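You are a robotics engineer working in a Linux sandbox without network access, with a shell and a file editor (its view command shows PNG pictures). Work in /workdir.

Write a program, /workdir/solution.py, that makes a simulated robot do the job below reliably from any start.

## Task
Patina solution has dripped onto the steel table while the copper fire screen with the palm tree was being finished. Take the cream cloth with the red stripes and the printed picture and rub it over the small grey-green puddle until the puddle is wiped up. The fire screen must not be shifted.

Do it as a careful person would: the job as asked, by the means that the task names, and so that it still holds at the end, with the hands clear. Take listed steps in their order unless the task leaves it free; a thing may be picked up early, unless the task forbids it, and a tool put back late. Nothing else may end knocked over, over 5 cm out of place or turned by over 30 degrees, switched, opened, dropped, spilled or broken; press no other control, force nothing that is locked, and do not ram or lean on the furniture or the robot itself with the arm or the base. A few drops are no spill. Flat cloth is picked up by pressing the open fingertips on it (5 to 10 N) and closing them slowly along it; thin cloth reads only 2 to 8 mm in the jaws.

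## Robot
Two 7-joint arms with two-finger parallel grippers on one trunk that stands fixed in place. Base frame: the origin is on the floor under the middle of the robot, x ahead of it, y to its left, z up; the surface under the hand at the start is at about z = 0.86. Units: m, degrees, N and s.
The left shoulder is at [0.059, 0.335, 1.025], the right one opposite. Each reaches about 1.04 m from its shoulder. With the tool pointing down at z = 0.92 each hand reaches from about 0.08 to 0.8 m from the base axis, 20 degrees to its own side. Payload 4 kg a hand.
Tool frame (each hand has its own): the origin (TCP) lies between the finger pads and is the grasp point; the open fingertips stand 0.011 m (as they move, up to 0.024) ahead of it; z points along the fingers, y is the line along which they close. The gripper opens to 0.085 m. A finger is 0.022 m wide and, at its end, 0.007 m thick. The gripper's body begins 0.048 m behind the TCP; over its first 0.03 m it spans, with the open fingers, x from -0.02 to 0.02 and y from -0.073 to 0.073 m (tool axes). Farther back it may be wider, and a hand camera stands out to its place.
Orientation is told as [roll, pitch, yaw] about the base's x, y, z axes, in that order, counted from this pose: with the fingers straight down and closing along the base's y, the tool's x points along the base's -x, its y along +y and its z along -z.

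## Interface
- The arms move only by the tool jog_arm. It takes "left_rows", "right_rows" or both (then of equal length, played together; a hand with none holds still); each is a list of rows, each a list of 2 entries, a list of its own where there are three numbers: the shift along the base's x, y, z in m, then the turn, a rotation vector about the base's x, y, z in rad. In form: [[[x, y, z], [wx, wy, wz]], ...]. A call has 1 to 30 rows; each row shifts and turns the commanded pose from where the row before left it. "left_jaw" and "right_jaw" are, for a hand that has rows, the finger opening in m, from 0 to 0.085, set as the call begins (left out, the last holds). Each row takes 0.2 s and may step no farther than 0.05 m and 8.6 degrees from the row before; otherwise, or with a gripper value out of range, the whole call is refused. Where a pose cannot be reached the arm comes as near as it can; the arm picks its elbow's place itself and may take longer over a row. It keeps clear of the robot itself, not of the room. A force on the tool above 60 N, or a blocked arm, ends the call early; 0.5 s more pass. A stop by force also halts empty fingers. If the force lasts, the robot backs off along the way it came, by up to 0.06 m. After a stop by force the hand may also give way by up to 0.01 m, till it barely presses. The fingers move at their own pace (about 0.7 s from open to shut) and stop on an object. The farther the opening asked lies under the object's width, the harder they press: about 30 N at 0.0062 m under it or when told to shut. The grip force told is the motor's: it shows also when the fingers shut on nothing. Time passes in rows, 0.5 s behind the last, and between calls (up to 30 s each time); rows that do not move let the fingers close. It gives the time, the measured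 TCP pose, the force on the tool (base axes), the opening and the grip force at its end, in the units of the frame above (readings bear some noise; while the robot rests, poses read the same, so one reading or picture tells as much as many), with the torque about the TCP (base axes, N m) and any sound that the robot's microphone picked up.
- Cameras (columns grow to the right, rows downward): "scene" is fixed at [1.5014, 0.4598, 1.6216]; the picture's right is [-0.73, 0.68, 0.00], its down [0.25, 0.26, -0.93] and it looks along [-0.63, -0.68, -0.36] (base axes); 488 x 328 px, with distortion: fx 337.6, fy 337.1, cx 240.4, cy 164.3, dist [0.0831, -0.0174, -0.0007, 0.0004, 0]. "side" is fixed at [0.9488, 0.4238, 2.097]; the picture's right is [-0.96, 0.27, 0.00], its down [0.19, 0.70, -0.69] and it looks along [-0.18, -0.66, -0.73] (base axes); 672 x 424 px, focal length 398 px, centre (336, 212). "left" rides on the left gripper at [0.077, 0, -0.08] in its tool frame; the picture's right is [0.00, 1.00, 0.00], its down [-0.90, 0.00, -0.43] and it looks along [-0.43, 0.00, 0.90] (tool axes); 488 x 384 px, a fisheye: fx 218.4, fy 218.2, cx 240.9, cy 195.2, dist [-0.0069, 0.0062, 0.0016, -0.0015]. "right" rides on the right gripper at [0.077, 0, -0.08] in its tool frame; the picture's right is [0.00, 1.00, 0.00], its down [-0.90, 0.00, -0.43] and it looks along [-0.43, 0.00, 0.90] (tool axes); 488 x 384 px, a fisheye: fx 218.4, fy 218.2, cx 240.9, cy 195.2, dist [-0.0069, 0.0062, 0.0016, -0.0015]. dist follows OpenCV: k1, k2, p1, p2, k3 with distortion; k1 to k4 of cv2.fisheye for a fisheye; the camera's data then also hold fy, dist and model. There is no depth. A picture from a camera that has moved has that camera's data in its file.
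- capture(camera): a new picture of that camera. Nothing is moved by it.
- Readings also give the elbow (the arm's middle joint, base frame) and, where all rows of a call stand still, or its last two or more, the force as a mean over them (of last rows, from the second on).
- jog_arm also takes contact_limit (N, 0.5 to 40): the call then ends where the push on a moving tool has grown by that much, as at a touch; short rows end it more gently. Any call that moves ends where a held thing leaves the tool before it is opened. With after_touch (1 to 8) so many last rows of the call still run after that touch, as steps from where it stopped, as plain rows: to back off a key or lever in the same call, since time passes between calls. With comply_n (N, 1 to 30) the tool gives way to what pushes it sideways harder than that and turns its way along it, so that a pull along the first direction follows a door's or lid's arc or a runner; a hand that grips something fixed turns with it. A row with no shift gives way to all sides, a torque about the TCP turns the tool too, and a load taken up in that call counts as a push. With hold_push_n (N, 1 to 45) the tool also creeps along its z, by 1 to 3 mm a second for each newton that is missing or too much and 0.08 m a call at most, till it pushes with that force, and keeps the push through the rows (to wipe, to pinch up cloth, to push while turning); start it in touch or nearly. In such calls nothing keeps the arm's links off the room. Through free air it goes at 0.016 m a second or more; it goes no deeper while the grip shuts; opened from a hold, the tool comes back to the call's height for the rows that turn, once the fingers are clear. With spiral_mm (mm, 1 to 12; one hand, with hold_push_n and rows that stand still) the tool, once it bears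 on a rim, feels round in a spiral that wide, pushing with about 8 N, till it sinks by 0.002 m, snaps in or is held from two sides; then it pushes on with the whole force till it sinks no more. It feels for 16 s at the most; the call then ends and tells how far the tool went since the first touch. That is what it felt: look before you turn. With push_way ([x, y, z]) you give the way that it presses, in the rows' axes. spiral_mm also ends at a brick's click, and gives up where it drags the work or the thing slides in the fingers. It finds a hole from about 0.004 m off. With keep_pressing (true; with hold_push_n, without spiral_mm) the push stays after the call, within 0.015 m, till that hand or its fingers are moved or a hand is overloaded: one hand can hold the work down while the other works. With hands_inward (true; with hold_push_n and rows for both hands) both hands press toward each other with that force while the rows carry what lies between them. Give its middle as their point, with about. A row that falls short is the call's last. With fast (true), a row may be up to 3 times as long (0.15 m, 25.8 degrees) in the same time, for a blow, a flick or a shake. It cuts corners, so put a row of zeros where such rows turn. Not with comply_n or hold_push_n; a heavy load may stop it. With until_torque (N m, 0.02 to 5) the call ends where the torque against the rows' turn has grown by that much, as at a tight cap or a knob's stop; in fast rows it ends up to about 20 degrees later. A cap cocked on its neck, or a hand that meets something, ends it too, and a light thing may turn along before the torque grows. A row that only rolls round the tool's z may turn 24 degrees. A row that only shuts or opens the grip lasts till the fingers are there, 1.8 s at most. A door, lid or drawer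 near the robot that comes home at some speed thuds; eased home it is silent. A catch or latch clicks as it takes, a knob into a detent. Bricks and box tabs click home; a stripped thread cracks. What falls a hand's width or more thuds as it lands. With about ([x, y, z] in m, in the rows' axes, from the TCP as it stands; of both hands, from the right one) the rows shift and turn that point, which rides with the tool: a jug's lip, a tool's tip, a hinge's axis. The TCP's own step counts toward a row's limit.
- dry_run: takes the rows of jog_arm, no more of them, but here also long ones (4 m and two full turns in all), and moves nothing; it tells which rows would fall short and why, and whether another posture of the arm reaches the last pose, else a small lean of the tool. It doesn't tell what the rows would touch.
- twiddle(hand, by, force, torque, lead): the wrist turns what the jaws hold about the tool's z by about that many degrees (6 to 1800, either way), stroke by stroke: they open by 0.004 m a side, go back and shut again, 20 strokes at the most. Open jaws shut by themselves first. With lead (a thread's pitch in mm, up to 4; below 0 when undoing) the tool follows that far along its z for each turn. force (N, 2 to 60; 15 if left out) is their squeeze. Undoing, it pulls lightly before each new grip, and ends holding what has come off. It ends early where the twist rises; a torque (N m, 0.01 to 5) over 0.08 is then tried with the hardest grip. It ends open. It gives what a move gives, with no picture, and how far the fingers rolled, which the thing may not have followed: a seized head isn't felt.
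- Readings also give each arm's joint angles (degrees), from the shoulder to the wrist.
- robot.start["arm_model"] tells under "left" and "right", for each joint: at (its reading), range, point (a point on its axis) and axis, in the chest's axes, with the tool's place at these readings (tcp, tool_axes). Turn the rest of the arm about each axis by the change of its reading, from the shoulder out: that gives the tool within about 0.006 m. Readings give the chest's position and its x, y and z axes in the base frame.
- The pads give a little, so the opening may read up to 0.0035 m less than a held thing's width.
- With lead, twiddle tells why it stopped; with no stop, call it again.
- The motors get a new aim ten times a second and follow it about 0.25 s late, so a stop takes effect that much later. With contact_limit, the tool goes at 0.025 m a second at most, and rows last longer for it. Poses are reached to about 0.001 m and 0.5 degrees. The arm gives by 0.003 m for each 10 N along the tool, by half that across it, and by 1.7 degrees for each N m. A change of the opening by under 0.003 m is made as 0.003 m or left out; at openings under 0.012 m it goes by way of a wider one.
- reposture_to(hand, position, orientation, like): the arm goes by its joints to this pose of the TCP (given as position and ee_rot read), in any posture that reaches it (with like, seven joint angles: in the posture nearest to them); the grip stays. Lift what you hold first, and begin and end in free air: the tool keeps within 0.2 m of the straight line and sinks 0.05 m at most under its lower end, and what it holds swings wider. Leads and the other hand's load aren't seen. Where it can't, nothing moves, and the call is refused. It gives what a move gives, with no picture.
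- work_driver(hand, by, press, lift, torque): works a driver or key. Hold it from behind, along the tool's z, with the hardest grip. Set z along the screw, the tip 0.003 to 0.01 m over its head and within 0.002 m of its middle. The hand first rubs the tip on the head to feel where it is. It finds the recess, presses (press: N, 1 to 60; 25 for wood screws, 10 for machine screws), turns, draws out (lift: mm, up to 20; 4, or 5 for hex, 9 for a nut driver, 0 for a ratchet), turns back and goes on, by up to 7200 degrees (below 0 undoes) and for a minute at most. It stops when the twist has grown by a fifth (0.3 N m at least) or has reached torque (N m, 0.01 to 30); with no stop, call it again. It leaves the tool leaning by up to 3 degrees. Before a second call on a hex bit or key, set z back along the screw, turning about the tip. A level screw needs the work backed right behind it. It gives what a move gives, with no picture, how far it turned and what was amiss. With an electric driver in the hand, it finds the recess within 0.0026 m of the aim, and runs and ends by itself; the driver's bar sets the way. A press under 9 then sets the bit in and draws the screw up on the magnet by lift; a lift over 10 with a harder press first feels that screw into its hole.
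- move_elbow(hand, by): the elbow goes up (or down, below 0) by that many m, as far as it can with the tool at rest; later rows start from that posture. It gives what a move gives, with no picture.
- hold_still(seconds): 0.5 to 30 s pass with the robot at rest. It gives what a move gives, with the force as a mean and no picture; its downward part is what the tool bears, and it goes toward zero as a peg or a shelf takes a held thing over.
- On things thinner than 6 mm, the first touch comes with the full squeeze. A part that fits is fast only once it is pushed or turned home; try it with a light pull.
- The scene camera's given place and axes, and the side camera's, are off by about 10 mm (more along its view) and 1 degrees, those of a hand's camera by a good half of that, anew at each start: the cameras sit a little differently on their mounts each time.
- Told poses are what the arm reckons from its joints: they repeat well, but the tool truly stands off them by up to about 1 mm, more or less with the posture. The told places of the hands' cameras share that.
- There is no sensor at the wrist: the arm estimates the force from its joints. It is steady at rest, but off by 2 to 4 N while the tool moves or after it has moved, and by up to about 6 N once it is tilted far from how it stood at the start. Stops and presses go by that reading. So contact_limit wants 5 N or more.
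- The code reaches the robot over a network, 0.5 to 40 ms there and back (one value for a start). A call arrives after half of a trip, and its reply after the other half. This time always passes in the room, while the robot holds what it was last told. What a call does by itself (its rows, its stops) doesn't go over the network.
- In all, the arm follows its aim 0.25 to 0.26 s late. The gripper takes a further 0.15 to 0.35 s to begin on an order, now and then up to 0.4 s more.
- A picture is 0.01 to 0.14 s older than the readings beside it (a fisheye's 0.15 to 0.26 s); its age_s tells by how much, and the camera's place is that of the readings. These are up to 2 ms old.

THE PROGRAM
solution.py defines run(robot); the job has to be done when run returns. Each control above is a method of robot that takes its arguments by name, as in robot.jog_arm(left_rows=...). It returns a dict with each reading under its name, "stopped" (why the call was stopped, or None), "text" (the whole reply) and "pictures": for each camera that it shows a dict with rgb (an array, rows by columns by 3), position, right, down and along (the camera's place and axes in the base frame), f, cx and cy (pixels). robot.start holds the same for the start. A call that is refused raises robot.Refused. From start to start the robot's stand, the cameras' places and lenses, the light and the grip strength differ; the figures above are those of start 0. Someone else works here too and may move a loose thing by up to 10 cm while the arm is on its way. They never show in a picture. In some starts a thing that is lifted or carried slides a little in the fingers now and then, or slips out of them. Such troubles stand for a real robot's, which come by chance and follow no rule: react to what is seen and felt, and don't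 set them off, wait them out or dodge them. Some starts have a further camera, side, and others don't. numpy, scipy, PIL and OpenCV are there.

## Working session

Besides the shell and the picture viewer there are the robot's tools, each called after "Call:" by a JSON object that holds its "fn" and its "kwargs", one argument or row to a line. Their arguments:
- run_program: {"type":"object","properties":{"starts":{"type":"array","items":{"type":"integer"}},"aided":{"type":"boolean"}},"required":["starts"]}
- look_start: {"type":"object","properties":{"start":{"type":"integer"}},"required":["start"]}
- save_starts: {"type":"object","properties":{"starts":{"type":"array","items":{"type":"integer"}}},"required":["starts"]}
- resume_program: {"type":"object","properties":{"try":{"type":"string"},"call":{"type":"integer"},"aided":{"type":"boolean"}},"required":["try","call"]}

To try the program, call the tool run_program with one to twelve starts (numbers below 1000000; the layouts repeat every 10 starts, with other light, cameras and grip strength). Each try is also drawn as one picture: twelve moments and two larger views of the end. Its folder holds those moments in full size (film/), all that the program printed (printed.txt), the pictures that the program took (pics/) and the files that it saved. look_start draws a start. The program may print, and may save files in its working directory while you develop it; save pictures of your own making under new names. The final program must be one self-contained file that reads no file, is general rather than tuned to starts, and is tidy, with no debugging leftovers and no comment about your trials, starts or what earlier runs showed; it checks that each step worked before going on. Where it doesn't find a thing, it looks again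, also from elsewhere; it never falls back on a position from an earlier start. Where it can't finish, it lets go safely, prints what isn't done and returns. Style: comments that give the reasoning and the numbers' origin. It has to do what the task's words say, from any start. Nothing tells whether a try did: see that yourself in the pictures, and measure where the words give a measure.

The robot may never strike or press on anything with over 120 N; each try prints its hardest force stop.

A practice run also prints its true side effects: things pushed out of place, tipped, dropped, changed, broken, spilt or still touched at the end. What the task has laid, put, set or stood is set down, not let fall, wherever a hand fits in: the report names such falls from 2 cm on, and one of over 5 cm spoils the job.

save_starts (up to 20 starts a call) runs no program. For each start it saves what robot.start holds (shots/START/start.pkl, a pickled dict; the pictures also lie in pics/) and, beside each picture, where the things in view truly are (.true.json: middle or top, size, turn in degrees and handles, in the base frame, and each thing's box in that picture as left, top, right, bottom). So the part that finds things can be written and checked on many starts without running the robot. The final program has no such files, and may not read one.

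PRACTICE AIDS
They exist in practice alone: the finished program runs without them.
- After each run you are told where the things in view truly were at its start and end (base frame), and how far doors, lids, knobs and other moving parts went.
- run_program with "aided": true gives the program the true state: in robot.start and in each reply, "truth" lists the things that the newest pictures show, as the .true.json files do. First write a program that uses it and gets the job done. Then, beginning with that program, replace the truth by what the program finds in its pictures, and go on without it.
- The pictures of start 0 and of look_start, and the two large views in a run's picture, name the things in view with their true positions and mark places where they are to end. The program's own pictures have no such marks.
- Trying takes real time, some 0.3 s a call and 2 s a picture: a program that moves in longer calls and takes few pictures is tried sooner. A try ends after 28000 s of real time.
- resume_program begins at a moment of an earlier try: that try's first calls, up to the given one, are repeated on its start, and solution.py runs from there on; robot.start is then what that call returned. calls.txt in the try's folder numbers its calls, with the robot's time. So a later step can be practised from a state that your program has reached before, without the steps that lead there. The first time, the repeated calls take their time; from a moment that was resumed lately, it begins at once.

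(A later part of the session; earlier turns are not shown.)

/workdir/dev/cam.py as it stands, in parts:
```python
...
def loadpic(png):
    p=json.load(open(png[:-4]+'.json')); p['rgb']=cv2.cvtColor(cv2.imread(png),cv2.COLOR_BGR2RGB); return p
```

Call:
{"fn": "run_program", "kwargs": {
  "starts": [24,25,26,27,28,29,30,31,32,33,34,35]
}}

```text
start 24: the program ran to its end; ended at 100 s after 61 calls; force stops 0; side effects: none; picture: runs/012_start24/film.png
truly, at the start (base frame, m): cotton rag middle [0.593, 0.012, 0.861], its own corners [[0.508, 0.108, 0.861], [0.522, -0.089, 0.862], [0.671, -0.081, 0.861], [0.657, 0.116, 0.861]], 100% lying open; copper fire screen middle [0.861, -0.419, 1.233], turned -118.0 degrees; abrasive rubber block middle [0.553, -0.232, 0.871], turned -83.0 degrees; wax tin lid middle [0.64, -0.32, 0.888], turned -90.0 degrees; paste wax tin middle [0.64, -0.32, 0.875], turned -90.0 degrees; brass wire brush middle [0.555, -0.439, 0.873], turned -90.0 degrees
truly, at the end (base frame, m): cotton rag middle [0.605, 0.032, 0.87], its own corners [[0.508, 0.024, 0.861], [0.616, 0.022, 0.861], [0.662, -0.012, 0.861], [0.617, 0.038, 0.861]], 29% lying open; copper fire screen middle [0.861, -0.419, 1.233], turned -118.0 degrees; abrasive rubber block middle [0.553, -0.232, 0.871], turned -83.0 degrees; brass wire brush middle [0.555, -0.439, 0.873], turned -90.0 degrees; wax tin lid middle [0.64, -0.32, 0.888], turned -90.0 degrees; paste wax tin middle [0.64, -0.32, 0.875], turned -90.0 degrees
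The puddle is wiped up.

start 25: the program ran to its end; ended at 100 s after 61 calls; force stops 0; side effects: none; picture: runs/012_start25/film.png
truly, at the start (base frame, m): cotton rag middle [0.543, 0.012, 0.861], its own corners [[0.458, 0.108, 0.861], [0.472, -0.089, 0.862], [0.621, -0.081, 0.861], [0.607, 0.116, 0.861]], 100% lying open; copper fire screen middle [0.811, -0.419, 1.233], turned -118.0 degrees; abrasive rubber block middle [0.503, -0.232, 0.871], turned -83.0 degrees; wax tin lid middle [0.59, -0.32, 0.888], turned -90.0 degrees; paste wax tin middle [0.59, -0.32, 0.875], turned -90.0 degrees; brass wire brush middle [0.505, -0.439, 0.873], turned -90.0 degrees
truly, at the end (base frame, m): cotton rag middle [0.548, 0.031, 0.871], its own corners [[0.457, 0.05, 0.861], [0.549, 0.029, 0.861], [0.548, -0.045, 0.861], [0.562, 0.048, 0.861]], 33% lying open; copper fire screen middle [0.811, -0.419, 1.233], turned -118.0 degrees; abrasive rubber block middle [0.503, -0.232, 0.871], turned -83.0 degrees; brass wire brush middle [0.505, -0.439, 0.873], turned -90.0 degrees; wax tin lid middle [0.59, -0.32, 0.888], turned -90.0 degrees; paste wax tin middle [0.59, -0.32, 0.875], turned -90.0 degrees
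The puddle is wiped up.

start 26: the program ran to its end; ended at 98 s after 61 calls; force stops 0; side effects: none; picture: runs/012_start26/film.png
truly, at the start (base frame, m): cotton rag middle [0.493, 0.012, 0.861], its own corners [[0.408, 0.108, 0.861], [0.422, -0.089, 0.862], [0.571, -0.081, 0.861], [0.557, 0.116, 0.861]], 100% lying open; copper fire screen middle [0.761, -0.419, 1.233], turned -118.0 degrees; abrasive rubber block middle [0.453, -0.232, 0.871], turned -83.0 degrees; wax tin lid middle [0.54, -0.32, 0.888], turned -90.0 degrees; paste wax tin middle [0.54, -0.32, 0.875], turned -90.0 degrees; brass wire brush middle [0.455, -0.439, 0.873], turned -90.0 degrees
truly, at the end (base frame, m): cotton rag middle [0.509, 0.035, 0.871], its own corners [[0.416, 0.026, 0.861], [0.507, 0.011, 0.861], [0.548, -0.002, 0.862], [0.497, 0.039, 0.863]], 27% lying open; copper fire screen middle [0.761, -0.419, 1.233], turned -118.0 degrees; abrasive rubber block middle [0.453, -0.232, 0.871], turned -83.0 degrees; brass wire brush middle [0.455, -0.439, 0.873], turned -90.0 degrees; wax tin lid middle [0.54, -0.32, 0.888], turned -90.0 degrees; paste wax tin middle [0.54, -0.32, 0.875], turned -90.0 degrees
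The puddle is wiped up.

start 27: the program ran to its end; ended at 94 s after 61 calls; force stops 0; side effects: none; picture: runs/012_start27/film.png
truly, at the start (base frame, m): cotton rag middle [0.543, -0.038, 0.861], its own corners [[0.458, 0.058, 0.861], [0.472, -0.139, 0.862], [0.621, -0.131, 0.861], [0.607, 0.066, 0.861]], 100% lying open; copper fire screen middle [0.811, -0.469, 1.233], turned -118.0 degrees; abrasive rubber block middle [0.503, -0.282, 0.871], turned -83.0 degrees; wax tin lid middle [0.59, -0.37, 0.888], turned -90.0 degrees; paste wax tin middle [0.59, -0.37, 0.875], turned -90.0 degrees; brass wire brush middle [0.505, -0.489, 0.873], turned -90.0 degrees
truly, at the end (base frame, m): cotton rag middle [0.556, -0.018, 0.871], its own corners [[0.452, 0.018, 0.861], [0.558, -0.024, 0.862], [0.563, -0.086, 0.87], [0.557, -0.017, 0.861]], 34% lying open; copper fire screen middle [0.811, -0.469, 1.233], turned -118.0 degrees; abrasive rubber block middle [0.503, -0.282, 0.871], turned -83.0 degrees; wax tin lid middle [0.59, -0.37, 0.888], turned -90.0 degrees; brass wire brush middle [0.505, -0.489, 0.873], turned -90.0 degrees; paste wax tin middle [0.59, -0.37, 0.875], turned -90.0 degrees
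The puddle is wiped up.

start 28: the program ran to its end; ended at 100 s after 61 calls; force stops 0; side effects: none; picture: runs/012_start28/film.png
truly, at the start (base frame, m): cotton rag middle [0.593, 0.013, 0.861], its own corners [[0.508, 0.108, 0.861], [0.522, -0.089, 0.862], [0.671, -0.081, 0.861], [0.657, 0.116, 0.861]], 100% lying open; copper fire screen middle [0.861, -0.419, 1.233], turned -118.0 degrees; abrasive rubber block middle [0.553, -0.232, 0.871], turned -83.0 degrees; wax tin lid middle [0.64, -0.32, 0.888], turned -90.0 degrees; paste wax tin middle [0.64, -0.32, 0.875], turned -90.0 degrees; brass wire brush middle [0.555, -0.439, 0.873], turned -90.0 degrees
truly, at the end (base frame, m): cotton rag middle [0.593, 0.018, 0.87], its own corners [[0.505, 0.032, 0.861], [0.589, -0.013, 0.861], [0.628, 0.015, 0.861], [0.611, 0.026, 0.864]], 34% lying open; copper fire screen middle [0.861, -0.419, 1.233], turned -118.0 degrees; abrasive rubber block middle [0.553, -0.232, 0.871], turned -83.0 degrees; brass wire brush middle [0.555, -0.439, 0.873], turned -90.0 degrees; wax tin lid middle [0.64, -0.32, 0.888], turned -90.0 degrees; paste wax tin middle [0.64, -0.32, 0.875], turned -90.0 degrees
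The puddle is wiped up.

start 29: the program ran to its end; ended at 104 s after 63 calls; force stops 0; side effects: none; picture: runs/012_start29/film.png
truly, at the start (base frame, m): cotton rag middle [0.543, 0.012, 0.861], its own corners [[0.458, 0.108, 0.861], [0.472, -0.089, 0.862], [0.621, -0.081, 0.861], [0.607, 0.116, 0.861]], 100% lying open; copper fire screen middle [0.811, -0.419, 1.233], turned -118.0 degrees; abrasive rubber block middle [0.503, -0.232, 0.871], turned -83.0 degrees; wax tin lid middle [0.59, -0.32, 0.888], turned -90.0 degrees; paste wax tin middle [0.59, -0.32, 0.875], turned -90.0 degrees; brass wire brush middle [0.505, -0.439, 0.873], turned -90.0 degrees
truly, at the end (base frame, m): cotton rag middle [0.55, 0.03, 0.871], its own corners [[0.448, 0.045, 0.861], [0.556, 0.017, 0.862], [0.559, -0.031, 0.861], [0.559, 0.043, 0.863]], 30% lying open; copper fire screen middle [0.811, -0.419, 1.233], turned -118.0 degrees; abrasive rubber block middle [0.503, -0.232, 0.871], turned -83.0 degrees; brass wire brush middle [0.505, -0.439, 0.873], turned -90.0 degrees; wax tin lid middle [0.59, -0.32, 0.888], turned -90.0 degrees; paste wax tin middle [0.59, -0.32, 0.875], turned -90.0 degrees
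The puddle is wiped up.

start 30: the program ran to its end; ended at 95 s after 61 calls; force stops 0; side effects: none; picture: runs/012_start30/film.png
truly, at the start (base frame, m): cotton rag middle [0.593, 0.012, 0.861], its own corners [[0.508, 0.108, 0.861], [0.522, -0.089, 0.862], [0.671, -0.081, 0.861], [0.657, 0.116, 0.861]], 100% lying open; copper fire screen middle [0.861, -0.419, 1.233], turned -118.0 degrees; abrasive rubber block middle [0.553, -0.232, 0.871], turned -83.0 degrees; wax tin lid middle [0.64, -0.32, 0.888], turned -90.0 degrees; paste wax tin middle [0.64, -0.32, 0.875], turned -90.0 degrees; brass wire brush middle [0.555, -0.439, 0.873], turned -90.0 degrees
truly, at the end (base frame, m): cotton rag middle [0.598, 0.029, 0.872], its own corners [[0.498, 0.052, 0.861], [0.6, 0.013, 0.862], [0.601, -0.021, 0.864], [0.607, 0.039, 0.863]], 28% lying open; copper fire screen middle [0.861, -0.419, 1.233], turned -118.0 degrees; abrasive rubber block middle [0.553, -0.232, 0.871], turned -83.0 degrees; brass wire brush middle [0.555, -0.439, 0.873], turned -90.0 degrees; wax tin lid middle [0.64, -0.32, 0.888], turned -90.0 degrees; paste wax tin middle [0.64, -0.32, 0.875], turned -90.0 degrees
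The puddle is wiped up.

start 31: the program ran to its end; ended at 102 s after 61 calls; force stops 0; side effects: none; picture: runs/012_start31/film.png
truly, at the start (base frame, m): cotton rag middle [0.543, 0.012, 0.861], its own corners [[0.458, 0.108, 0.861], [0.472, -0.089, 0.862], [0.621, -0.081, 0.861], [0.607, 0.116, 0.861]], 100% lying open; copper fire screen middle [0.811, -0.419, 1.233], turned -118.0 degrees; abrasive rubber block middle [0.503, -0.232, 0.871], turned -83.0 degrees; wax tin lid middle [0.59, -0.32, 0.888], turned -90.0 degrees; paste wax tin middle [0.59, -0.32, 0.875], turned -90.0 degrees; brass wire brush middle [0.505, -0.439, 0.873], turned -90.0 degrees
truly, at the end (base frame, m): cotton rag middle [0.541, 0.015, 0.87], its own corners [[0.436, 0.05, 0.861], [0.546, 0.011, 0.862], [0.563, -0.051, 0.862], [0.549, 0.014, 0.861]], 34% lying open; copper fire screen middle [0.811, -0.419, 1.233], turned -118.0 degrees; abrasive rubber block middle [0.503, -0.232, 0.871], turned -83.0 degrees; brass wire brush middle [0.505, -0.439, 0.873], turned -90.0 degrees; wax tin lid middle [0.59, -0.32, 0.888], turned -90.0 degrees; paste wax tin middle [0.59, -0.32, 0.875], turned -90.0 degrees
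The puddle is wiped up.

start 32: the program ran to its end; ended at 102 s after 63 calls; force stops 0; side effects: none; picture: runs/012_start32/film.png
truly, at the start (base frame, m): cotton rag middle [0.493, 0.012, 0.861], its own corners [[0.408, 0.108, 0.861], [0.422, -0.089, 0.862], [0.571, -0.081, 0.861], [0.557, 0.116, 0.861]], 100% lying open; copper fire screen middle [0.761, -0.419, 1.233], turned -118.0 degrees; abrasive rubber block middle [0.453, -0.232, 0.871], turned -83.0 degrees; wax tin lid middle [0.54, -0.32, 0.888], turned -90.0 degrees; paste wax tin middle [0.54, -0.32, 0.875], turned -90.0 degrees; brass wire brush middle [0.455, -0.439, 0.873], turned -90.0 degrees
truly, at the end (base frame, m): cotton rag middle [0.503, 0.033, 0.872], its own corners [[0.398, 0.053, 0.865], [0.504, 0.02, 0.861], [0.545, -0.005, 0.861], [0.511, 0.031, 0.861]], 28% lying open; copper fire screen middle [0.761, -0.419, 1.233], turned -118.0 degrees; abrasive rubber block middle [0.453, -0.232, 0.871], turned -83.0 degrees; brass wire brush middle [0.455, -0.439, 0.873], turned -90.0 degrees; wax tin lid middle [0.54, -0.32, 0.888], turned -90.0 degrees; paste wax tin middle [0.54, -0.32, 0.875], turned -90.0 degrees
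The puddle is wiped up.

start 33: the program ran to its end; ended at 93 s after 61 calls; force stops 0; side effects: none; picture: runs/012_start33/film.png
truly, at the start (base frame, m): cotton rag middle [0.543, -0.038, 0.861], its own corners [[0.458, 0.058, 0.861], [0.472, -0.139, 0.862], [0.621, -0.131, 0.861], [0.607, 0.066, 0.861]], 100% lying open; copper fire screen middle [0.811, -0.469, 1.233], turned -118.0 degrees; abrasive rubber block middle [0.503, -0.282, 0.871], turned -83.0 degrees; wax tin lid middle [0.59, -0.37, 0.888], turned -90.0 degrees; paste wax tin middle [0.59, -0.37, 0.875], turned -90.0 degrees; brass wire brush middle [0.505, -0.489, 0.873], turned -90.0 degrees
truly, at the end (base frame, m): cotton rag middle [0.553, -0.022, 0.872], its own corners [[0.449, -0.012, 0.861], [0.571, -0.028, 0.863], [0.578, -0.074, 0.862], [0.563, -0.023, 0.861]], 29% lying open; copper fire screen middle [0.811, -0.469, 1.233], turned -118.0 degrees; abrasive rubber block middle [0.503, -0.282, 0.871], turned -83.0 degrees; wax tin lid middle [0.59, -0.37, 0.888], turned -90.0 degrees; brass wire brush middle [0.505, -0.489, 0.873], turned -90.0 degrees; paste wax tin middle [0.59, -0.37, 0.875], turned -90.0 degrees
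The puddle is wiped up.

start 34: the program ran to its end; ended at 100 s after 61 calls; force stops 0; side effects: none; picture: runs/012_start34/film.png
truly, at the start (base frame, m): cotton rag middle [0.593, 0.012, 0.861], its own corners [[0.508, 0.108, 0.861], [0.522, -0.089, 0.862], [0.671, -0.081, 0.861], [0.657, 0.116, 0.861]], 100% lying open; copper fire screen middle [0.861, -0.419, 1.233], turned -118.0 degrees; abrasive rubber block middle [0.553, -0.232, 0.871], turned -83.0 degrees; wax tin lid middle [0.64, -0.32, 0.888], turned -90.0 degrees; paste wax tin middle [0.64, -0.32, 0.875], turned -90.0 degrees; brass wire brush middle [0.555, -0.439, 0.873], turned -90.0 degrees
truly, at the end (base frame, m): cotton rag middle [0.601, 0.03, 0.871], its own corners [[0.506, 0.059, 0.861], [0.611, 0.024, 0.863], [0.595, -0.03, 0.861], [0.607, 0.032, 0.862]], 31% lying open; copper fire screen middle [0.861, -0.419, 1.233], turned -118.0 degrees; abrasive rubber block middle [0.553, -0.232, 0.871], turned -83.0 degrees; brass wire brush middle [0.555, -0.439, 0.873], turned -90.0 degrees; wax tin lid middle [0.64, -0.32, 0.888], turned -90.0 degrees; paste wax tin middle [0.64, -0.32, 0.875], turned -90.0 degrees
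The puddle is wiped up.

start 35: the program ran to its end; ended at 100 s after 61 calls; force stops 0; side effects: none; picture: runs/012_start35/film.png
truly, at the start (base frame, m): cotton rag middle [0.543, 0.012, 0.861], its own corners [[0.458, 0.108, 0.861], [0.472, -0.089, 0.862], [0.621, -0.081, 0.861], [0.607, 0.116, 0.861]], 100% lying open; copper fire screen middle [0.811, -0.419, 1.233], turned -118.0 degrees; abrasive rubber block middle [0.503, -0.232, 0.871], turned -83.0 degrees; wax tin lid middle [0.59, -0.32, 0.888], turned -90.0 degrees; paste wax tin middle [0.59, -0.32, 0.875], turned -90.0 degrees; brass wire brush middle [0.505, -0.439, 0.873], turned -90.0 degrees
truly, at the end (base frame, m): cotton rag middle [0.551, 0.03, 0.872], its own corners [[0.452, 0.047, 0.861], [0.537, 0.015, 0.862], [0.585, 0.038, 0.861], [0.55, 0.033, 0.861]], 30% lying open; copper fire screen middle [0.811, -0.419, 1.233], turned -118.0 degrees; abrasive rubber block middle [0.503, -0.232, 0.871], turned -83.0 degrees; brass wire brush middle [0.505, -0.439, 0.873], turned -90.0 degrees; wax tin lid middle [0.59, -0.32, 0.888], turned -90.0 degrees; paste wax tin middle [0.59, -0.32, 0.875], turned -90.0 degrees
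The puddle is wiped up.
```

```bash
cd /workdir && python3 - <<'E'
import sys,glob; sys.path.insert(0,'dev')
from cam import *
for f in sorted(glob.glob('runs/012_start24/pics/*_left.png')):
    p=loadpic(f); print(f.split('/')[-1], np.round(p['position'],3), np.round(p['along'],2))
E
cat runs/012_start24/calls.txt | cut -c1-160 | head -70
```

```text
000_left.png [0.414 0.235 1.14 ] [ 0.43 -0.   -0.9 ]
004_left.png [0.465 0.049 1.178] [-0.15  0.1  -0.98]
006_left.png [0.664 0.071 1.187] [ 0.07 -0.03 -1.  ]
008_left.png [0.627 0.008 1.188] [ 0.07 -0.04 -1.  ]
011_left.png [ 0.591 -0.055  1.187] [ 0.06 -0.04 -1.  ]
013_left.png [0.661 0.038 1.107] [ 0.04 -0.02 -1.  ]
015_left.png [ 0.616 -0.005  1.106] [ 0.04 -0.02 -1.  ]
017_left.png [ 0.652 -0.066  1.107] [ 0.03 -0.02 -1.  ]
020_left.png [0.599 0.09  1.123] [-0.24  0.1  -0.97]
022_left.png [ 0.544 -0.008  1.121] [-0.22  0.16 -0.96]
026_left.png [ 0.664 -0.024  0.99 ] [-0.37  0.22 -0.9 ]
060_left.png [0.661 0.038 1.107] [ 0.04 -0.02 -1.  ]
062_left.png [ 0.616 -0.005  1.107] [ 0.04 -0.02 -1.  ]
064_left.png [ 0.651 -0.065  1.107] [ 0.04 -0.02 -1.  ]
073_left.png [0.593 0.082 1.122] [-0.24  0.11 -0.96]
076_left.png [ 0.536 -0.014  1.122] [-0.22  0.15 -0.96]
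1 3.2 s jog_arm
2 8.3 s jog_arm
3 8.3 s capture
4 10.8 s jog_arm
5 10.8 s capture
6 12.4 s jog_arm
7 12.4 s capture
8 13.8 s jog_arm
9 13.8 s capture
10 15.8 s jog_arm
11 15.8 s capture
12 17.2 s jog_arm
13 17.2 s capture
14 18.6 s jog_arm
15 18.6 s capture
16 21.0 s jog_arm
17 21.1 s capture
18 22.6 s jog_arm
19 22.7 s capture
20 24.5 s jog_arm
21 26.1 s jog_arm
22 26.1 s capture
23 28.6 s jog_arm
24 29.8 s jog_arm
25 31.5 s jog_arm
26 33.2 s jog_arm
27 35.0 s jog_arm
28 36.9 s jog_arm
29 43.1 s jog_arm
30 45.0 s jog_arm
31 47.8 s jog_arm
32 49.5 s jog_arm
33 51.5 s jog_arm
34 52.7 s jog_arm
35 55.0 s jog_arm
36 57.4 s jog_arm
37 59.7 s jog_arm
38 62.0 s jog_arm
39 64.2 s jog_arm
40 66.9 s jog_arm
41 69.9 s jog_arm
42 72.6 s jog_arm
43 75.3 s jog_arm
44 77.7 s jog_arm
45 79.6 s jog_arm
46 82.0 s jog_arm
47 82.0 s capture
48 83.6 s jog_arm
49 83.6 s capture
50 85.2 s jog_arm
51 85.2 s capture
52 87.2 s jog_arm
53 89.0 s jog_arm
54 90.8 s jog_arm
55 93.3 s jog_arm
56 95.1 s jog_arm
57 96.8 s jog_arm
58 96.8 s capture
59 98.4 s jog_arm
60 98.4 s capture
61 100.1 s jog_arm
```

View /workdir/runs/012_start24/film.png

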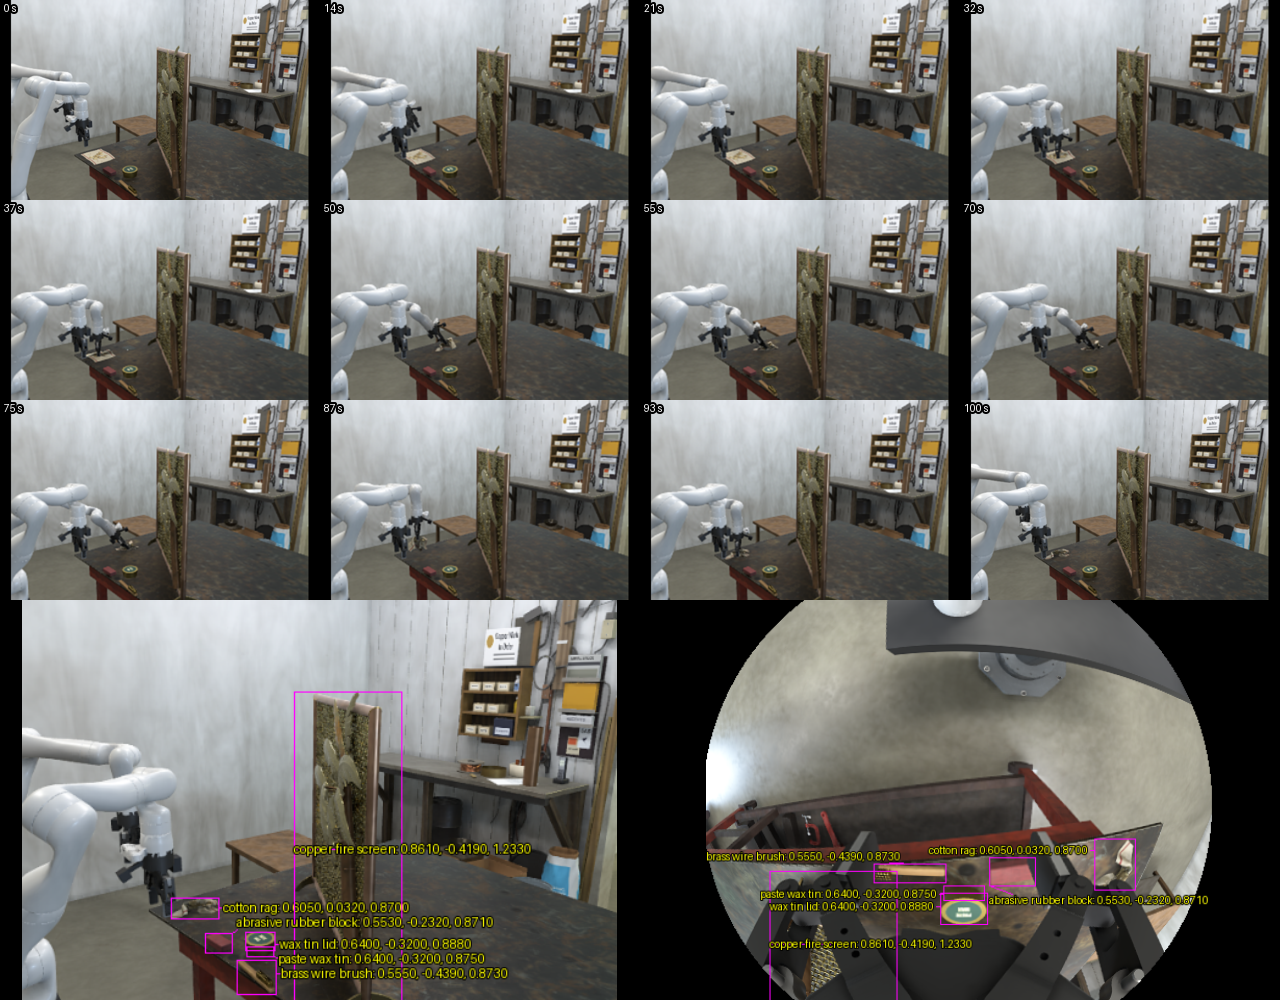

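```bash
cd /workdir && sed -i 's/0.12<c\[0\]-p\[.position.\]\[0\]<0.21/0.12<c[0]-p["position"][0]<0.24/' dev/audit.py && grep -n good= dev/audit.py && python3 dev/audit.py runs/012_*
```

```text
11:    good=[p for p in ps if 0.12<c[0]-p["position"][0]<0.24 and abs(p['position'][2]-1.105)<0.01 and p['along'][2]<-0.99]
```

View /workdir/pics/audit.png

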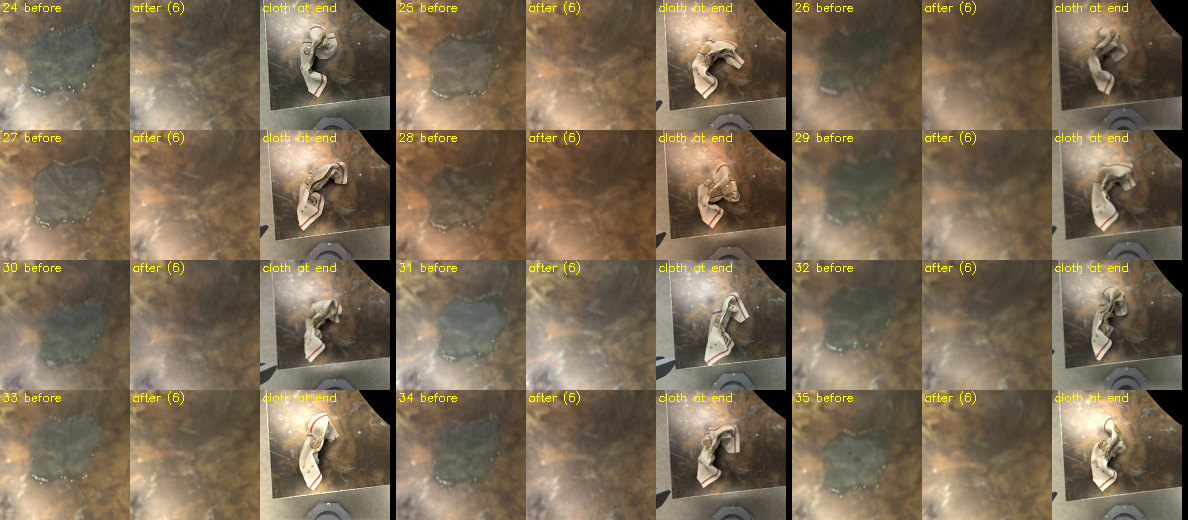

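Call:
{"fn": "run_program", "kwargs": {
  "starts": [1040,7311,15872,48203,90614,123455,250776,398127,512348,677779,804561,999983]
}}

```text
start 1040: the program ran to its end; ended at 96 s after 61 calls; force stops 0; side effects: none; picture: runs/013_start1040/film.png
truly, at the start (base frame, m): cotton rag middle [0.593, 0.013, 0.861], its own corners [[0.508, 0.108, 0.861], [0.522, -0.089, 0.862], [0.671, -0.081, 0.861], [0.657, 0.116, 0.861]], 100% lying open; copper fire screen middle [0.861, -0.419, 1.233], turned -118.0 degrees; abrasive rubber block middle [0.553, -0.232, 0.871], turned -83.0 degrees; wax tin lid middle [0.64, -0.32, 0.888], turned -90.0 degrees; paste wax tin middle [0.64, -0.32, 0.875], turned -90.0 degrees; brass wire brush middle [0.555, -0.439, 0.873], turned -90.0 degrees
truly, at the end (base frame, m): cotton rag middle [0.589, 0.024, 0.871], its own corners [[0.492, 0.052, 0.861], [0.581, 0.012, 0.861], [0.632, 0.001, 0.862], [0.595, 0.017, 0.861]], 30% lying open; copper fire screen middle [0.861, -0.419, 1.233], turned -118.0 degrees; abrasive rubber block middle [0.553, -0.232, 0.871], turned -83.0 degrees; brass wire brush middle [0.555, -0.439, 0.873], turned -90.0 degrees; wax tin lid middle [0.64, -0.32, 0.888], turned -90.0 degrees; paste wax tin middle [0.64, -0.32, 0.875], turned -90.0 degrees
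The puddle is wiped up.

start 7311: the program ran to its end; ended at 97 s after 61 calls; force stops 0; side effects: none; picture: runs/013_start7311/film.png
truly, at the start (base frame, m): cotton rag middle [0.543, 0.013, 0.861], its own corners [[0.458, 0.108, 0.861], [0.472, -0.089, 0.862], [0.621, -0.081, 0.861], [0.607, 0.116, 0.861]], 100% lying open; copper fire screen middle [0.811, -0.419, 1.233], turned -118.0 degrees; abrasive rubber block middle [0.503, -0.232, 0.871], turned -83.0 degrees; wax tin lid middle [0.59, -0.32, 0.888], turned -90.0 degrees; paste wax tin middle [0.59, -0.32, 0.875], turned -90.0 degrees; brass wire brush middle [0.505, -0.439, 0.873], turned -90.0 degrees
truly, at the end (base frame, m): cotton rag middle [0.539, 0.013, 0.873], its own corners [[0.454, 0.028, 0.861], [0.52, 0.001, 0.862], [0.576, -0.016, 0.861], [0.57, 0.041, 0.861]], 30% lying open; copper fire screen middle [0.811, -0.419, 1.233], turned -118.0 degrees; abrasive rubber block middle [0.503, -0.232, 0.871], turned -83.0 degrees; brass wire brush middle [0.505, -0.439, 0.873], turned -90.0 degrees; wax tin lid middle [0.59, -0.32, 0.888], turned -90.0 degrees; paste wax tin middle [0.59, -0.32, 0.875], turned -90.0 degrees
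The puddle is wiped up.

start 15872: the program ran to its end; ended at 94 s after 61 calls; force stops 0; side effects: none; picture: runs/013_start15872/film.png
truly, at the start (base frame, m): cotton rag middle [0.493, 0.012, 0.861], its own corners [[0.408, 0.108, 0.861], [0.422, -0.089, 0.862], [0.571, -0.081, 0.861], [0.557, 0.116, 0.861]], 100% lying open; copper fire screen middle [0.761, -0.419, 1.233], turned -118.0 degrees; abrasive rubber block middle [0.453, -0.232, 0.871], turned -83.0 degrees; wax tin lid middle [0.54, -0.32, 0.888], turned -90.0 degrees; paste wax tin middle [0.54, -0.32, 0.875], turned -90.0 degrees; brass wire brush middle [0.455, -0.439, 0.873], turned -90.0 degrees
truly, at the end (base frame, m): cotton rag middle [0.475, 0.0, 0.872], its own corners [[0.39, 0.024, 0.861], [0.479, 0.01, 0.861], [0.475, -0.04, 0.861], [0.497, 0.024, 0.868]], 26% lying open; copper fire screen middle [0.761, -0.419, 1.233], turned -118.0 degrees; abrasive rubber block middle [0.453, -0.232, 0.871], turned -83.0 degrees; brass wire brush middle [0.455, -0.439, 0.873], turned -90.0 degrees; wax tin lid middle [0.54, -0.32, 0.888], turned -90.0 degrees; paste wax tin middle [0.54, -0.32, 0.875], turned -90.0 degrees
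The puddle is wiped up.

start 48203: the program ran to its end; ended at 94 s after 61 calls; force stops 0; side effects: none; picture: runs/013_start48203/film.png
truly, at the start (base frame, m): cotton rag middle [0.543, -0.038, 0.861], its own corners [[0.458, 0.058, 0.861], [0.472, -0.139, 0.862], [0.621, -0.131, 0.861], [0.607, 0.066, 0.861]], 100% lying open; copper fire screen middle [0.811, -0.469, 1.233], turned -118.0 degrees; abrasive rubber block middle [0.503, -0.282, 0.871], turned -83.0 degrees; wax tin lid middle [0.59, -0.37, 0.888], turned -90.0 degrees; paste wax tin middle [0.59, -0.37, 0.875], turned -90.0 degrees; brass wire brush middle [0.505, -0.489, 0.873], turned -90.0 degrees
truly, at the end (base frame, m): cotton rag middle [0.551, -0.022, 0.871], its own corners [[0.495, 0.047, 0.861], [0.561, -0.035, 0.862], [0.565, -0.091, 0.863], [0.552, -0.028, 0.861]], 29% lying open; copper fire screen middle [0.811, -0.469, 1.233], turned -118.0 degrees; abrasive rubber block middle [0.503, -0.282, 0.871], turned -83.0 degrees; wax tin lid middle [0.59, -0.37, 0.888], turned -90.0 degrees; brass wire brush middle [0.505, -0.489, 0.873], turned -90.0 degrees; paste wax tin middle [0.59, -0.37, 0.875], turned -90.0 degrees
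The puddle is wiped up.

start 90614: the program ran to its end; ended at 99 s after 61 calls; force stops 0; side effects: none; picture: runs/013_start90614/film.png
truly, at the start (base frame, m): cotton rag middle [0.593, 0.012, 0.861], its own corners [[0.508, 0.108, 0.861], [0.522, -0.089, 0.862], [0.671, -0.081, 0.861], [0.657, 0.116, 0.861]], 100% lying open; copper fire screen middle [0.861, -0.419, 1.233], turned -118.0 degrees; abrasive rubber block middle [0.553, -0.232, 0.871], turned -83.0 degrees; wax tin lid middle [0.64, -0.32, 0.888], turned -90.0 degrees; paste wax tin middle [0.64, -0.32, 0.875], turned -90.0 degrees; brass wire brush middle [0.555, -0.439, 0.873], turned -90.0 degrees
truly, at the end (base frame, m): cotton rag middle [0.607, 0.033, 0.872], its own corners [[0.509, 0.038, 0.861], [0.611, 0.016, 0.861], [0.643, -0.003, 0.861], [0.61, 0.032, 0.861]], 31% lying open; copper fire screen middle [0.861, -0.419, 1.233], turned -118.0 degrees; abrasive rubber block middle [0.553, -0.232, 0.871], turned -83.0 degrees; brass wire brush middle [0.555, -0.439, 0.873], turned -90.0 degrees; wax tin lid middle [0.64, -0.32, 0.888], turned -90.0 degrees; paste wax tin middle [0.64, -0.32, 0.875], turned -90.0 degrees
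The puddle is wiped up.

start 123455: the program ran to its end; ended at 94 s after 61 calls; force stops 0; side effects: none; picture: runs/013_start123455/film.png
truly, at the start (base frame, m): cotton rag middle [0.543, 0.012, 0.861], its own corners [[0.458, 0.108, 0.861], [0.472, -0.089, 0.862], [0.621, -0.081, 0.861], [0.607, 0.116, 0.861]], 100% lying open; copper fire screen middle [0.811, -0.419, 1.233], turned -118.0 degrees; abrasive rubber block middle [0.503, -0.232, 0.871], turned -83.0 degrees; wax tin lid middle [0.59, -0.32, 0.888], turned -90.0 degrees; paste wax tin middle [0.59, -0.32, 0.875], turned -90.0 degrees; brass wire brush middle [0.505, -0.439, 0.873], turned -90.0 degrees
truly, at the end (base frame, m): cotton rag middle [0.546, 0.019, 0.869], its own corners [[0.449, 0.031, 0.861], [0.549, 0.012, 0.861], [0.553, -0.05, 0.861], [0.549, 0.026, 0.861]], 39% lying open; copper fire screen middle [0.811, -0.419, 1.233], turned -118.0 degrees; abrasive rubber block middle [0.503, -0.232, 0.871], turned -83.0 degrees; brass wire brush middle [0.505, -0.439, 0.873], turned -90.0 degrees; wax tin lid middle [0.59, -0.32, 0.888], turned -90.0 degrees; paste wax tin middle [0.59, -0.32, 0.875], turned -90.0 degrees
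The puddle is wiped up.

start 250776: the program ran to its end; ended at 106 s after 65 calls; force stops 0; side effects: none; picture: runs/013_start250776/film.png
truly, at the start (base frame, m): cotton rag middle [0.493, 0.012, 0.861], its own corners [[0.408, 0.108, 0.861], [0.422, -0.089, 0.862], [0.571, -0.081, 0.861], [0.557, 0.116, 0.861]], 100% lying open; copper fire screen middle [0.761, -0.419, 1.233], turned -118.0 degrees; abrasive rubber block middle [0.453, -0.232, 0.871], turned -83.0 degrees; wax tin lid middle [0.54, -0.32, 0.888], turned -90.0 degrees; paste wax tin middle [0.54, -0.32, 0.875], turned -90.0 degrees; brass wire brush middle [0.455, -0.439, 0.873], turned -90.0 degrees
truly, at the end (base frame, m): cotton rag middle [0.489, 0.019, 0.871], its own corners [[0.426, 0.11, 0.861], [0.492, -0.01, 0.861], [0.53, -0.006, 0.861], [0.491, 0.016, 0.861]], 30% lying open; copper fire screen middle [0.761, -0.419, 1.233], turned -118.0 degrees; abrasive rubber block middle [0.453, -0.232, 0.871], turned -83.0 degrees; brass wire brush middle [0.455, -0.439, 0.873], turned -90.0 degrees; wax tin lid middle [0.54, -0.32, 0.888], turned -90.0 degrees; paste wax tin middle [0.54, -0.32, 0.875], turned -90.0 degrees
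The puddle is wiped up.

start 398127: the program ran to its end; ended at 94 s after 61 calls; force stops 0; side effects: none; picture: runs/013_start398127/film.png
truly, at the start (base frame, m): cotton rag middle [0.543, -0.038, 0.861], its own corners [[0.458, 0.058, 0.861], [0.472, -0.139, 0.862], [0.621, -0.131, 0.861], [0.607, 0.066, 0.861]], 100% lying open; copper fire screen middle [0.811, -0.469, 1.233], turned -118.0 degrees; abrasive rubber block middle [0.503, -0.282, 0.871], turned -83.0 degrees; wax tin lid middle [0.59, -0.37, 0.888], turned -90.0 degrees; paste wax tin middle [0.59, -0.37, 0.875], turned -90.0 degrees; brass wire brush middle [0.505, -0.489, 0.873], turned -90.0 degrees
truly, at the end (base frame, m): cotton rag middle [0.542, -0.025, 0.871], its own corners [[0.477, -0.006, 0.862], [0.538, -0.034, 0.861], [0.57, -0.06, 0.861], [0.554, -0.022, 0.863]], 29% lying open; copper fire screen middle [0.811, -0.469, 1.233], turned -118.0 degrees; abrasive rubber block middle [0.503, -0.282, 0.871], turned -83.0 degrees; wax tin lid middle [0.59, -0.37, 0.888], turned -90.0 degrees; brass wire brush middle [0.505, -0.489, 0.873], turned -90.0 degrees; paste wax tin middle [0.59, -0.37, 0.875], turned -90.0 degrees
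The puddle is wiped up.

start 512348: the program ran to its end; ended at 102 s after 65 calls; force stops 0; side effects: none; picture: runs/013_start512348/film.png
truly, at the start (base frame, m): cotton rag middle [0.593, 0.012, 0.861], its own corners [[0.508, 0.108, 0.861], [0.522, -0.089, 0.862], [0.671, -0.081, 0.861], [0.657, 0.116, 0.861]], 100% lying open; copper fire screen middle [0.861, -0.419, 1.233], turned -118.0 degrees; abrasive rubber block middle [0.553, -0.232, 0.871], turned -83.0 degrees; wax tin lid middle [0.64, -0.32, 0.888], turned -90.0 degrees; paste wax tin middle [0.64, -0.32, 0.875], turned -90.0 degrees; brass wire brush middle [0.555, -0.439, 0.873], turned -90.0 degrees
truly, at the end (base frame, m): cotton rag middle [0.594, 0.027, 0.873], its own corners [[0.5, 0.035, 0.861], [0.589, -0.004, 0.862], [0.609, -0.001, 0.861], [0.62, 0.032, 0.861]], 25% lying open; copper fire screen middle [0.861, -0.419, 1.233], turned -118.0 degrees; abrasive rubber block middle [0.553, -0.232, 0.871], turned -83.0 degrees; brass wire brush middle [0.555, -0.439, 0.873], turned -90.0 degrees; wax tin lid middle [0.64, -0.32, 0.888], turned -90.0 degrees; paste wax tin middle [0.64, -0.32, 0.875], turned -90.0 degrees
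The puddle is wiped up.

start 677779: the program ran to its end; ended at 96 s after 61 calls; force stops 0; side effects: none; picture: runs/013_start677779/film.png
truly, at the start (base frame, m): cotton rag middle [0.543, 0.012, 0.861], its own corners [[0.458, 0.108, 0.861], [0.472, -0.089, 0.862], [0.621, -0.081, 0.861], [0.607, 0.116, 0.861]], 100% lying open; copper fire screen middle [0.811, -0.419, 1.233], turned -118.0 degrees; abrasive rubber block middle [0.503, -0.232, 0.871], turned -83.0 degrees; wax tin lid middle [0.59, -0.32, 0.888], turned -90.0 degrees; paste wax tin middle [0.59, -0.32, 0.875], turned -90.0 degrees; brass wire brush middle [0.505, -0.439, 0.873], turned -90.0 degrees
truly, at the end (base frame, m): cotton rag middle [0.547, 0.029, 0.871], its own corners [[0.456, 0.018, 0.861], [0.563, 0.026, 0.861], [0.558, -0.008, 0.861], [0.56, 0.038, 0.861]], 28% lying open; copper fire screen middle [0.811, -0.419, 1.233], turned -118.0 degrees; abrasive rubber block middle [0.503, -0.232, 0.871], turned -83.0 degrees; brass wire brush middle [0.505, -0.439, 0.873], turned -90.0 degrees; wax tin lid middle [0.59, -0.32, 0.888], turned -90.0 degrees; paste wax tin middle [0.59, -0.32, 0.875], turned -90.0 degrees
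The puddle is wiped up.

start 804561: the program ran to its end; ended at 100 s after 65 calls; force stops 0; side effects: none; picture: runs/013_start804561/film.png
truly, at the start (base frame, m): cotton rag middle [0.543, 0.013, 0.861], its own corners [[0.458, 0.108, 0.861], [0.472, -0.089, 0.862], [0.621, -0.081, 0.861], [0.607, 0.116, 0.861]], 100% lying open; copper fire screen middle [0.811, -0.419, 1.233], turned -118.0 degrees; abrasive rubber block middle [0.503, -0.232, 0.871], turned -83.0 degrees; wax tin lid middle [0.59, -0.32, 0.888], turned -90.0 degrees; paste wax tin middle [0.59, -0.32, 0.875], turned -90.0 degrees; brass wire brush middle [0.505, -0.439, 0.873], turned -90.0 degrees
truly, at the end (base frame, m): cotton rag middle [0.555, 0.03, 0.871], its own corners [[0.459, 0.021, 0.861], [0.558, 0.028, 0.863], [0.572, -0.013, 0.861], [0.563, 0.031, 0.861]], 33% lying open; copper fire screen middle [0.811, -0.419, 1.233], turned -118.0 degrees; abrasive rubber block middle [0.503, -0.232, 0.871], turned -83.0 degrees; brass wire brush middle [0.505, -0.439, 0.873], turned -90.0 degrees; wax tin lid middle [0.59, -0.32, 0.888], turned -90.0 degrees; paste wax tin middle [0.59, -0.32, 0.875], turned -90.0 degrees
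The puddle is wiped up.

start 999983: the program ran to its end; ended at 103 s after 63 calls; force stops 0; side effects: none; picture: runs/013_start999983/film.png
truly, at the start (base frame, m): cotton rag middle [0.543, -0.038, 0.861], its own corners [[0.458, 0.058, 0.861], [0.472, -0.139, 0.862], [0.621, -0.131, 0.861], [0.607, 0.066, 0.861]], 100% lying open; copper fire screen middle [0.811, -0.469, 1.233], turned -118.0 degrees; abrasive rubber block middle [0.503, -0.282, 0.871], turned -83.0 degrees; wax tin lid middle [0.59, -0.37, 0.888], turned -90.0 degrees; paste wax tin middle [0.59, -0.37, 0.875], turned -90.0 degrees; brass wire brush middle [0.505, -0.489, 0.873], turned -90.0 degrees
truly, at the end (base frame, m): cotton rag middle [0.56, -0.016, 0.872], its own corners [[0.565, 0.03, 0.862], [0.567, -0.024, 0.861], [0.549, -0.077, 0.864], [0.554, -0.013, 0.861]], 25% lying open; copper fire screen middle [0.811, -0.469, 1.233], turned -118.0 degrees; abrasive rubber block middle [0.503, -0.282, 0.871], turned -83.0 degrees; wax tin lid middle [0.59, -0.37, 0.888], turned -90.0 degrees; brass wire brush middle [0.505, -0.489, 0.873], turned -90.0 degrees; paste wax tin middle [0.59, -0.37, 0.875], turned -90.0 degrees
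The puddle is wiped up.
```

```bash
cd /workdir && python3 dev/audit.py runs/013_* && for r in runs/012_start29 runs/012_start32 runs/013_start250776 runs/013_start512348 runs/013_start804561 runs/013_start999983; do echo "== $r"; python3 - "$r" <<'E'
import sys,glob; sys.path.insert(0,'dev')
from cam import *
r=sys.argv[1]
print(''.join('c' if 'capture' in l else 'j' for l in open(r+'/calls.txt')))
for f in sorted(glob.glob(r+'/pics/*_left.png'))[1:]:
    p=loadpic(f); print(f.split('/')[-1][:3], np.round(p['position'],2),end='; ')
print()
E
done
```

```text
== runs/012_start29
jjcjcjcjcjcjcjcjcjcjjcjjjjjjjjjjjjjjjjjjjjjjjjjjcjcjcjjjjjjcjcj
004 [0.46 0.05 1.18]; 006 [0.62 0.06 1.19]; 008 [ 0.58 -0.    1.19]; 010 [ 0.54 -0.06  1.19]; 013 [0.61 0.03 1.11]; 015 [ 0.57 -0.01  1.11]; 017 [ 0.6  -0.07  1.11]; 020 [0.55 0.08 1.12]; 022 [ 0.49 -0.01  1.12]; 025 [ 0.61 -0.03  0.99]; 062 [0.61 0.03 1.11]; 064 [ 0.57 -0.01  1.11]; 066 [ 0.6  -0.07  1.11]; 075 [0.55 0.08 1.12]; 077 [ 0.49 -0.02  1.12]; 
== runs/012_start32
jjcjcjcjcjcjcjcjcjcjjcjjjjjjjjjjjjjjjjjjjjjjjjjjcjcjcjjjjjjcjcj
004 [0.46 0.05 1.18]; 006 [0.57 0.06 1.19]; 008 [ 0.52 -0.    1.19]; 010 [ 0.48 -0.06  1.19]; 013 [0.56 0.03 1.11]; 015 [ 0.52 -0.01  1.11]; 017 [ 0.55 -0.07  1.11]; 020 [0.5  0.08 1.12]; 022 [ 0.44 -0.01  1.12]; 025 [ 0.56 -0.03  0.99]; 062 [0.56 0.03 1.11]; 064 [ 0.52 -0.01  1.11]; 066 [ 0.55 -0.07  1.11]; 075 [0.5  0.08 1.12]; 077 [ 0.43 -0.01  1.12]; 
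== runs/013_start250776
jjcjcjcjcjcjcjcjcjcjjcjjjjjjjjjjjjjjjjjjjjjjjjcjcjcjjjjjjcjcjcjcj
004 [0.47 0.05 1.18]; 006 [0.56 0.07 1.19]; 008 [0.51 0.01 1.19]; 010 [ 0.47 -0.05  1.19]; 013 [0.55 0.03 1.11]; 015 [ 0.5  -0.02  1.11]; 017 [ 0.54 -0.08  1.11]; 020 [0.49 0.09 1.12]; 022 [ 0.43 -0.    1.12]; 025 [ 0.55 -0.04  0.99]; 060 [0.55 0.03 1.11]; 062 [ 0.5  -0.02  1.11]; 064 [ 0.53 -0.08  1.11]; 073 [0.49 0.08 1.12]; 075 [ 0.42 -0.01  1.12]; 078 [0.46 0.12 1.12]; 080 [0.39 0.03 1.12]; 
== runs/013_start512348
jjcjcjcjcjcjcjcjcjcjcjcjjcjjjjjjjjjjjjjjjjjjjjjjjjcjcjcjjjjjjcjcj
004 [0.46 0.05 1.18]; 006 [0.62 0.07 1.19]; 008 [0.58 0.01 1.19]; 011 [ 0.54 -0.06  1.19]; 013 [0.65 0.04 1.11]; 015 [ 0.61 -0.    1.11]; 018 [ 0.64 -0.06  1.11]; 020 [0.55 0.09 1.12]; 022 [ 0.49 -0.01  1.12]; 025 [0.59 0.09 1.12]; 027 [ 0.53 -0.01  1.12]; 031 [ 0.66 -0.02  0.99]; 065 [0.65 0.04 1.11]; 067 [ 0.61 -0.    1.11]; 069 [ 0.64 -0.06  1.11]; 078 [0.59 0.09 1.12]; 081 [ 0.53 -0.01  1.12]; 
== runs/013_start804561
jjcjcjcjcjcjcjcjcjcjjcjjjjjjjjjjjjjjjjjjjjjjjjcjcjcjjjjjjcjcjcjcj
004 [0.46 0.05 1.18]; 006 [0.6  0.07 1.19]; 008 [0.56 0.01 1.19]; 010 [ 0.52 -0.05  1.19]; 013 [0.6  0.03 1.11]; 015 [ 0.56 -0.01  1.11]; 017 [ 0.59 -0.07  1.11]; 020 [0.54 0.09 1.12]; 022 [ 0.48 -0.    1.12]; 025 [ 0.61 -0.03  0.99]; 059 [0.6  0.03 1.11]; 061 [ 0.56 -0.01  1.11]; 063 [ 0.59 -0.07  1.11]; 072 [0.54 0.08 1.12]; 074 [ 0.48 -0.01  1.12]; 077 [0.49 0.11 1.12]; 079 [0.43 0.01 1.12]; 
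== runs/013_start999983
jjcjcjcjcjcjcjcjcjcjjcjjjjjjjjjjjjjjjjjjjjjjjjjjcjcjcjjjjjjcjcj
004 [0.46 0.05 1.18]; 006 [0.62 0.   1.19]; 008 [ 0.57 -0.05  1.19]; 011 [ 0.53 -0.11  1.19]; 013 [ 0.61 -0.    1.11]; 015 [ 0.57 -0.04  1.11]; 017 [ 0.6  -0.11  1.11]; 020 [0.55 0.03 1.12]; 022 [ 0.49 -0.06  1.12]; 025 [ 0.61 -0.09  0.99]; 062 [ 0.61 -0.    1.11]; 064 [ 0.57 -0.04  1.11]; 066 [ 0.6  -0.11  1.11]; 075 [0.55 0.03 1.12]; 077 [ 0.48 -0.06  1.12]; 
```

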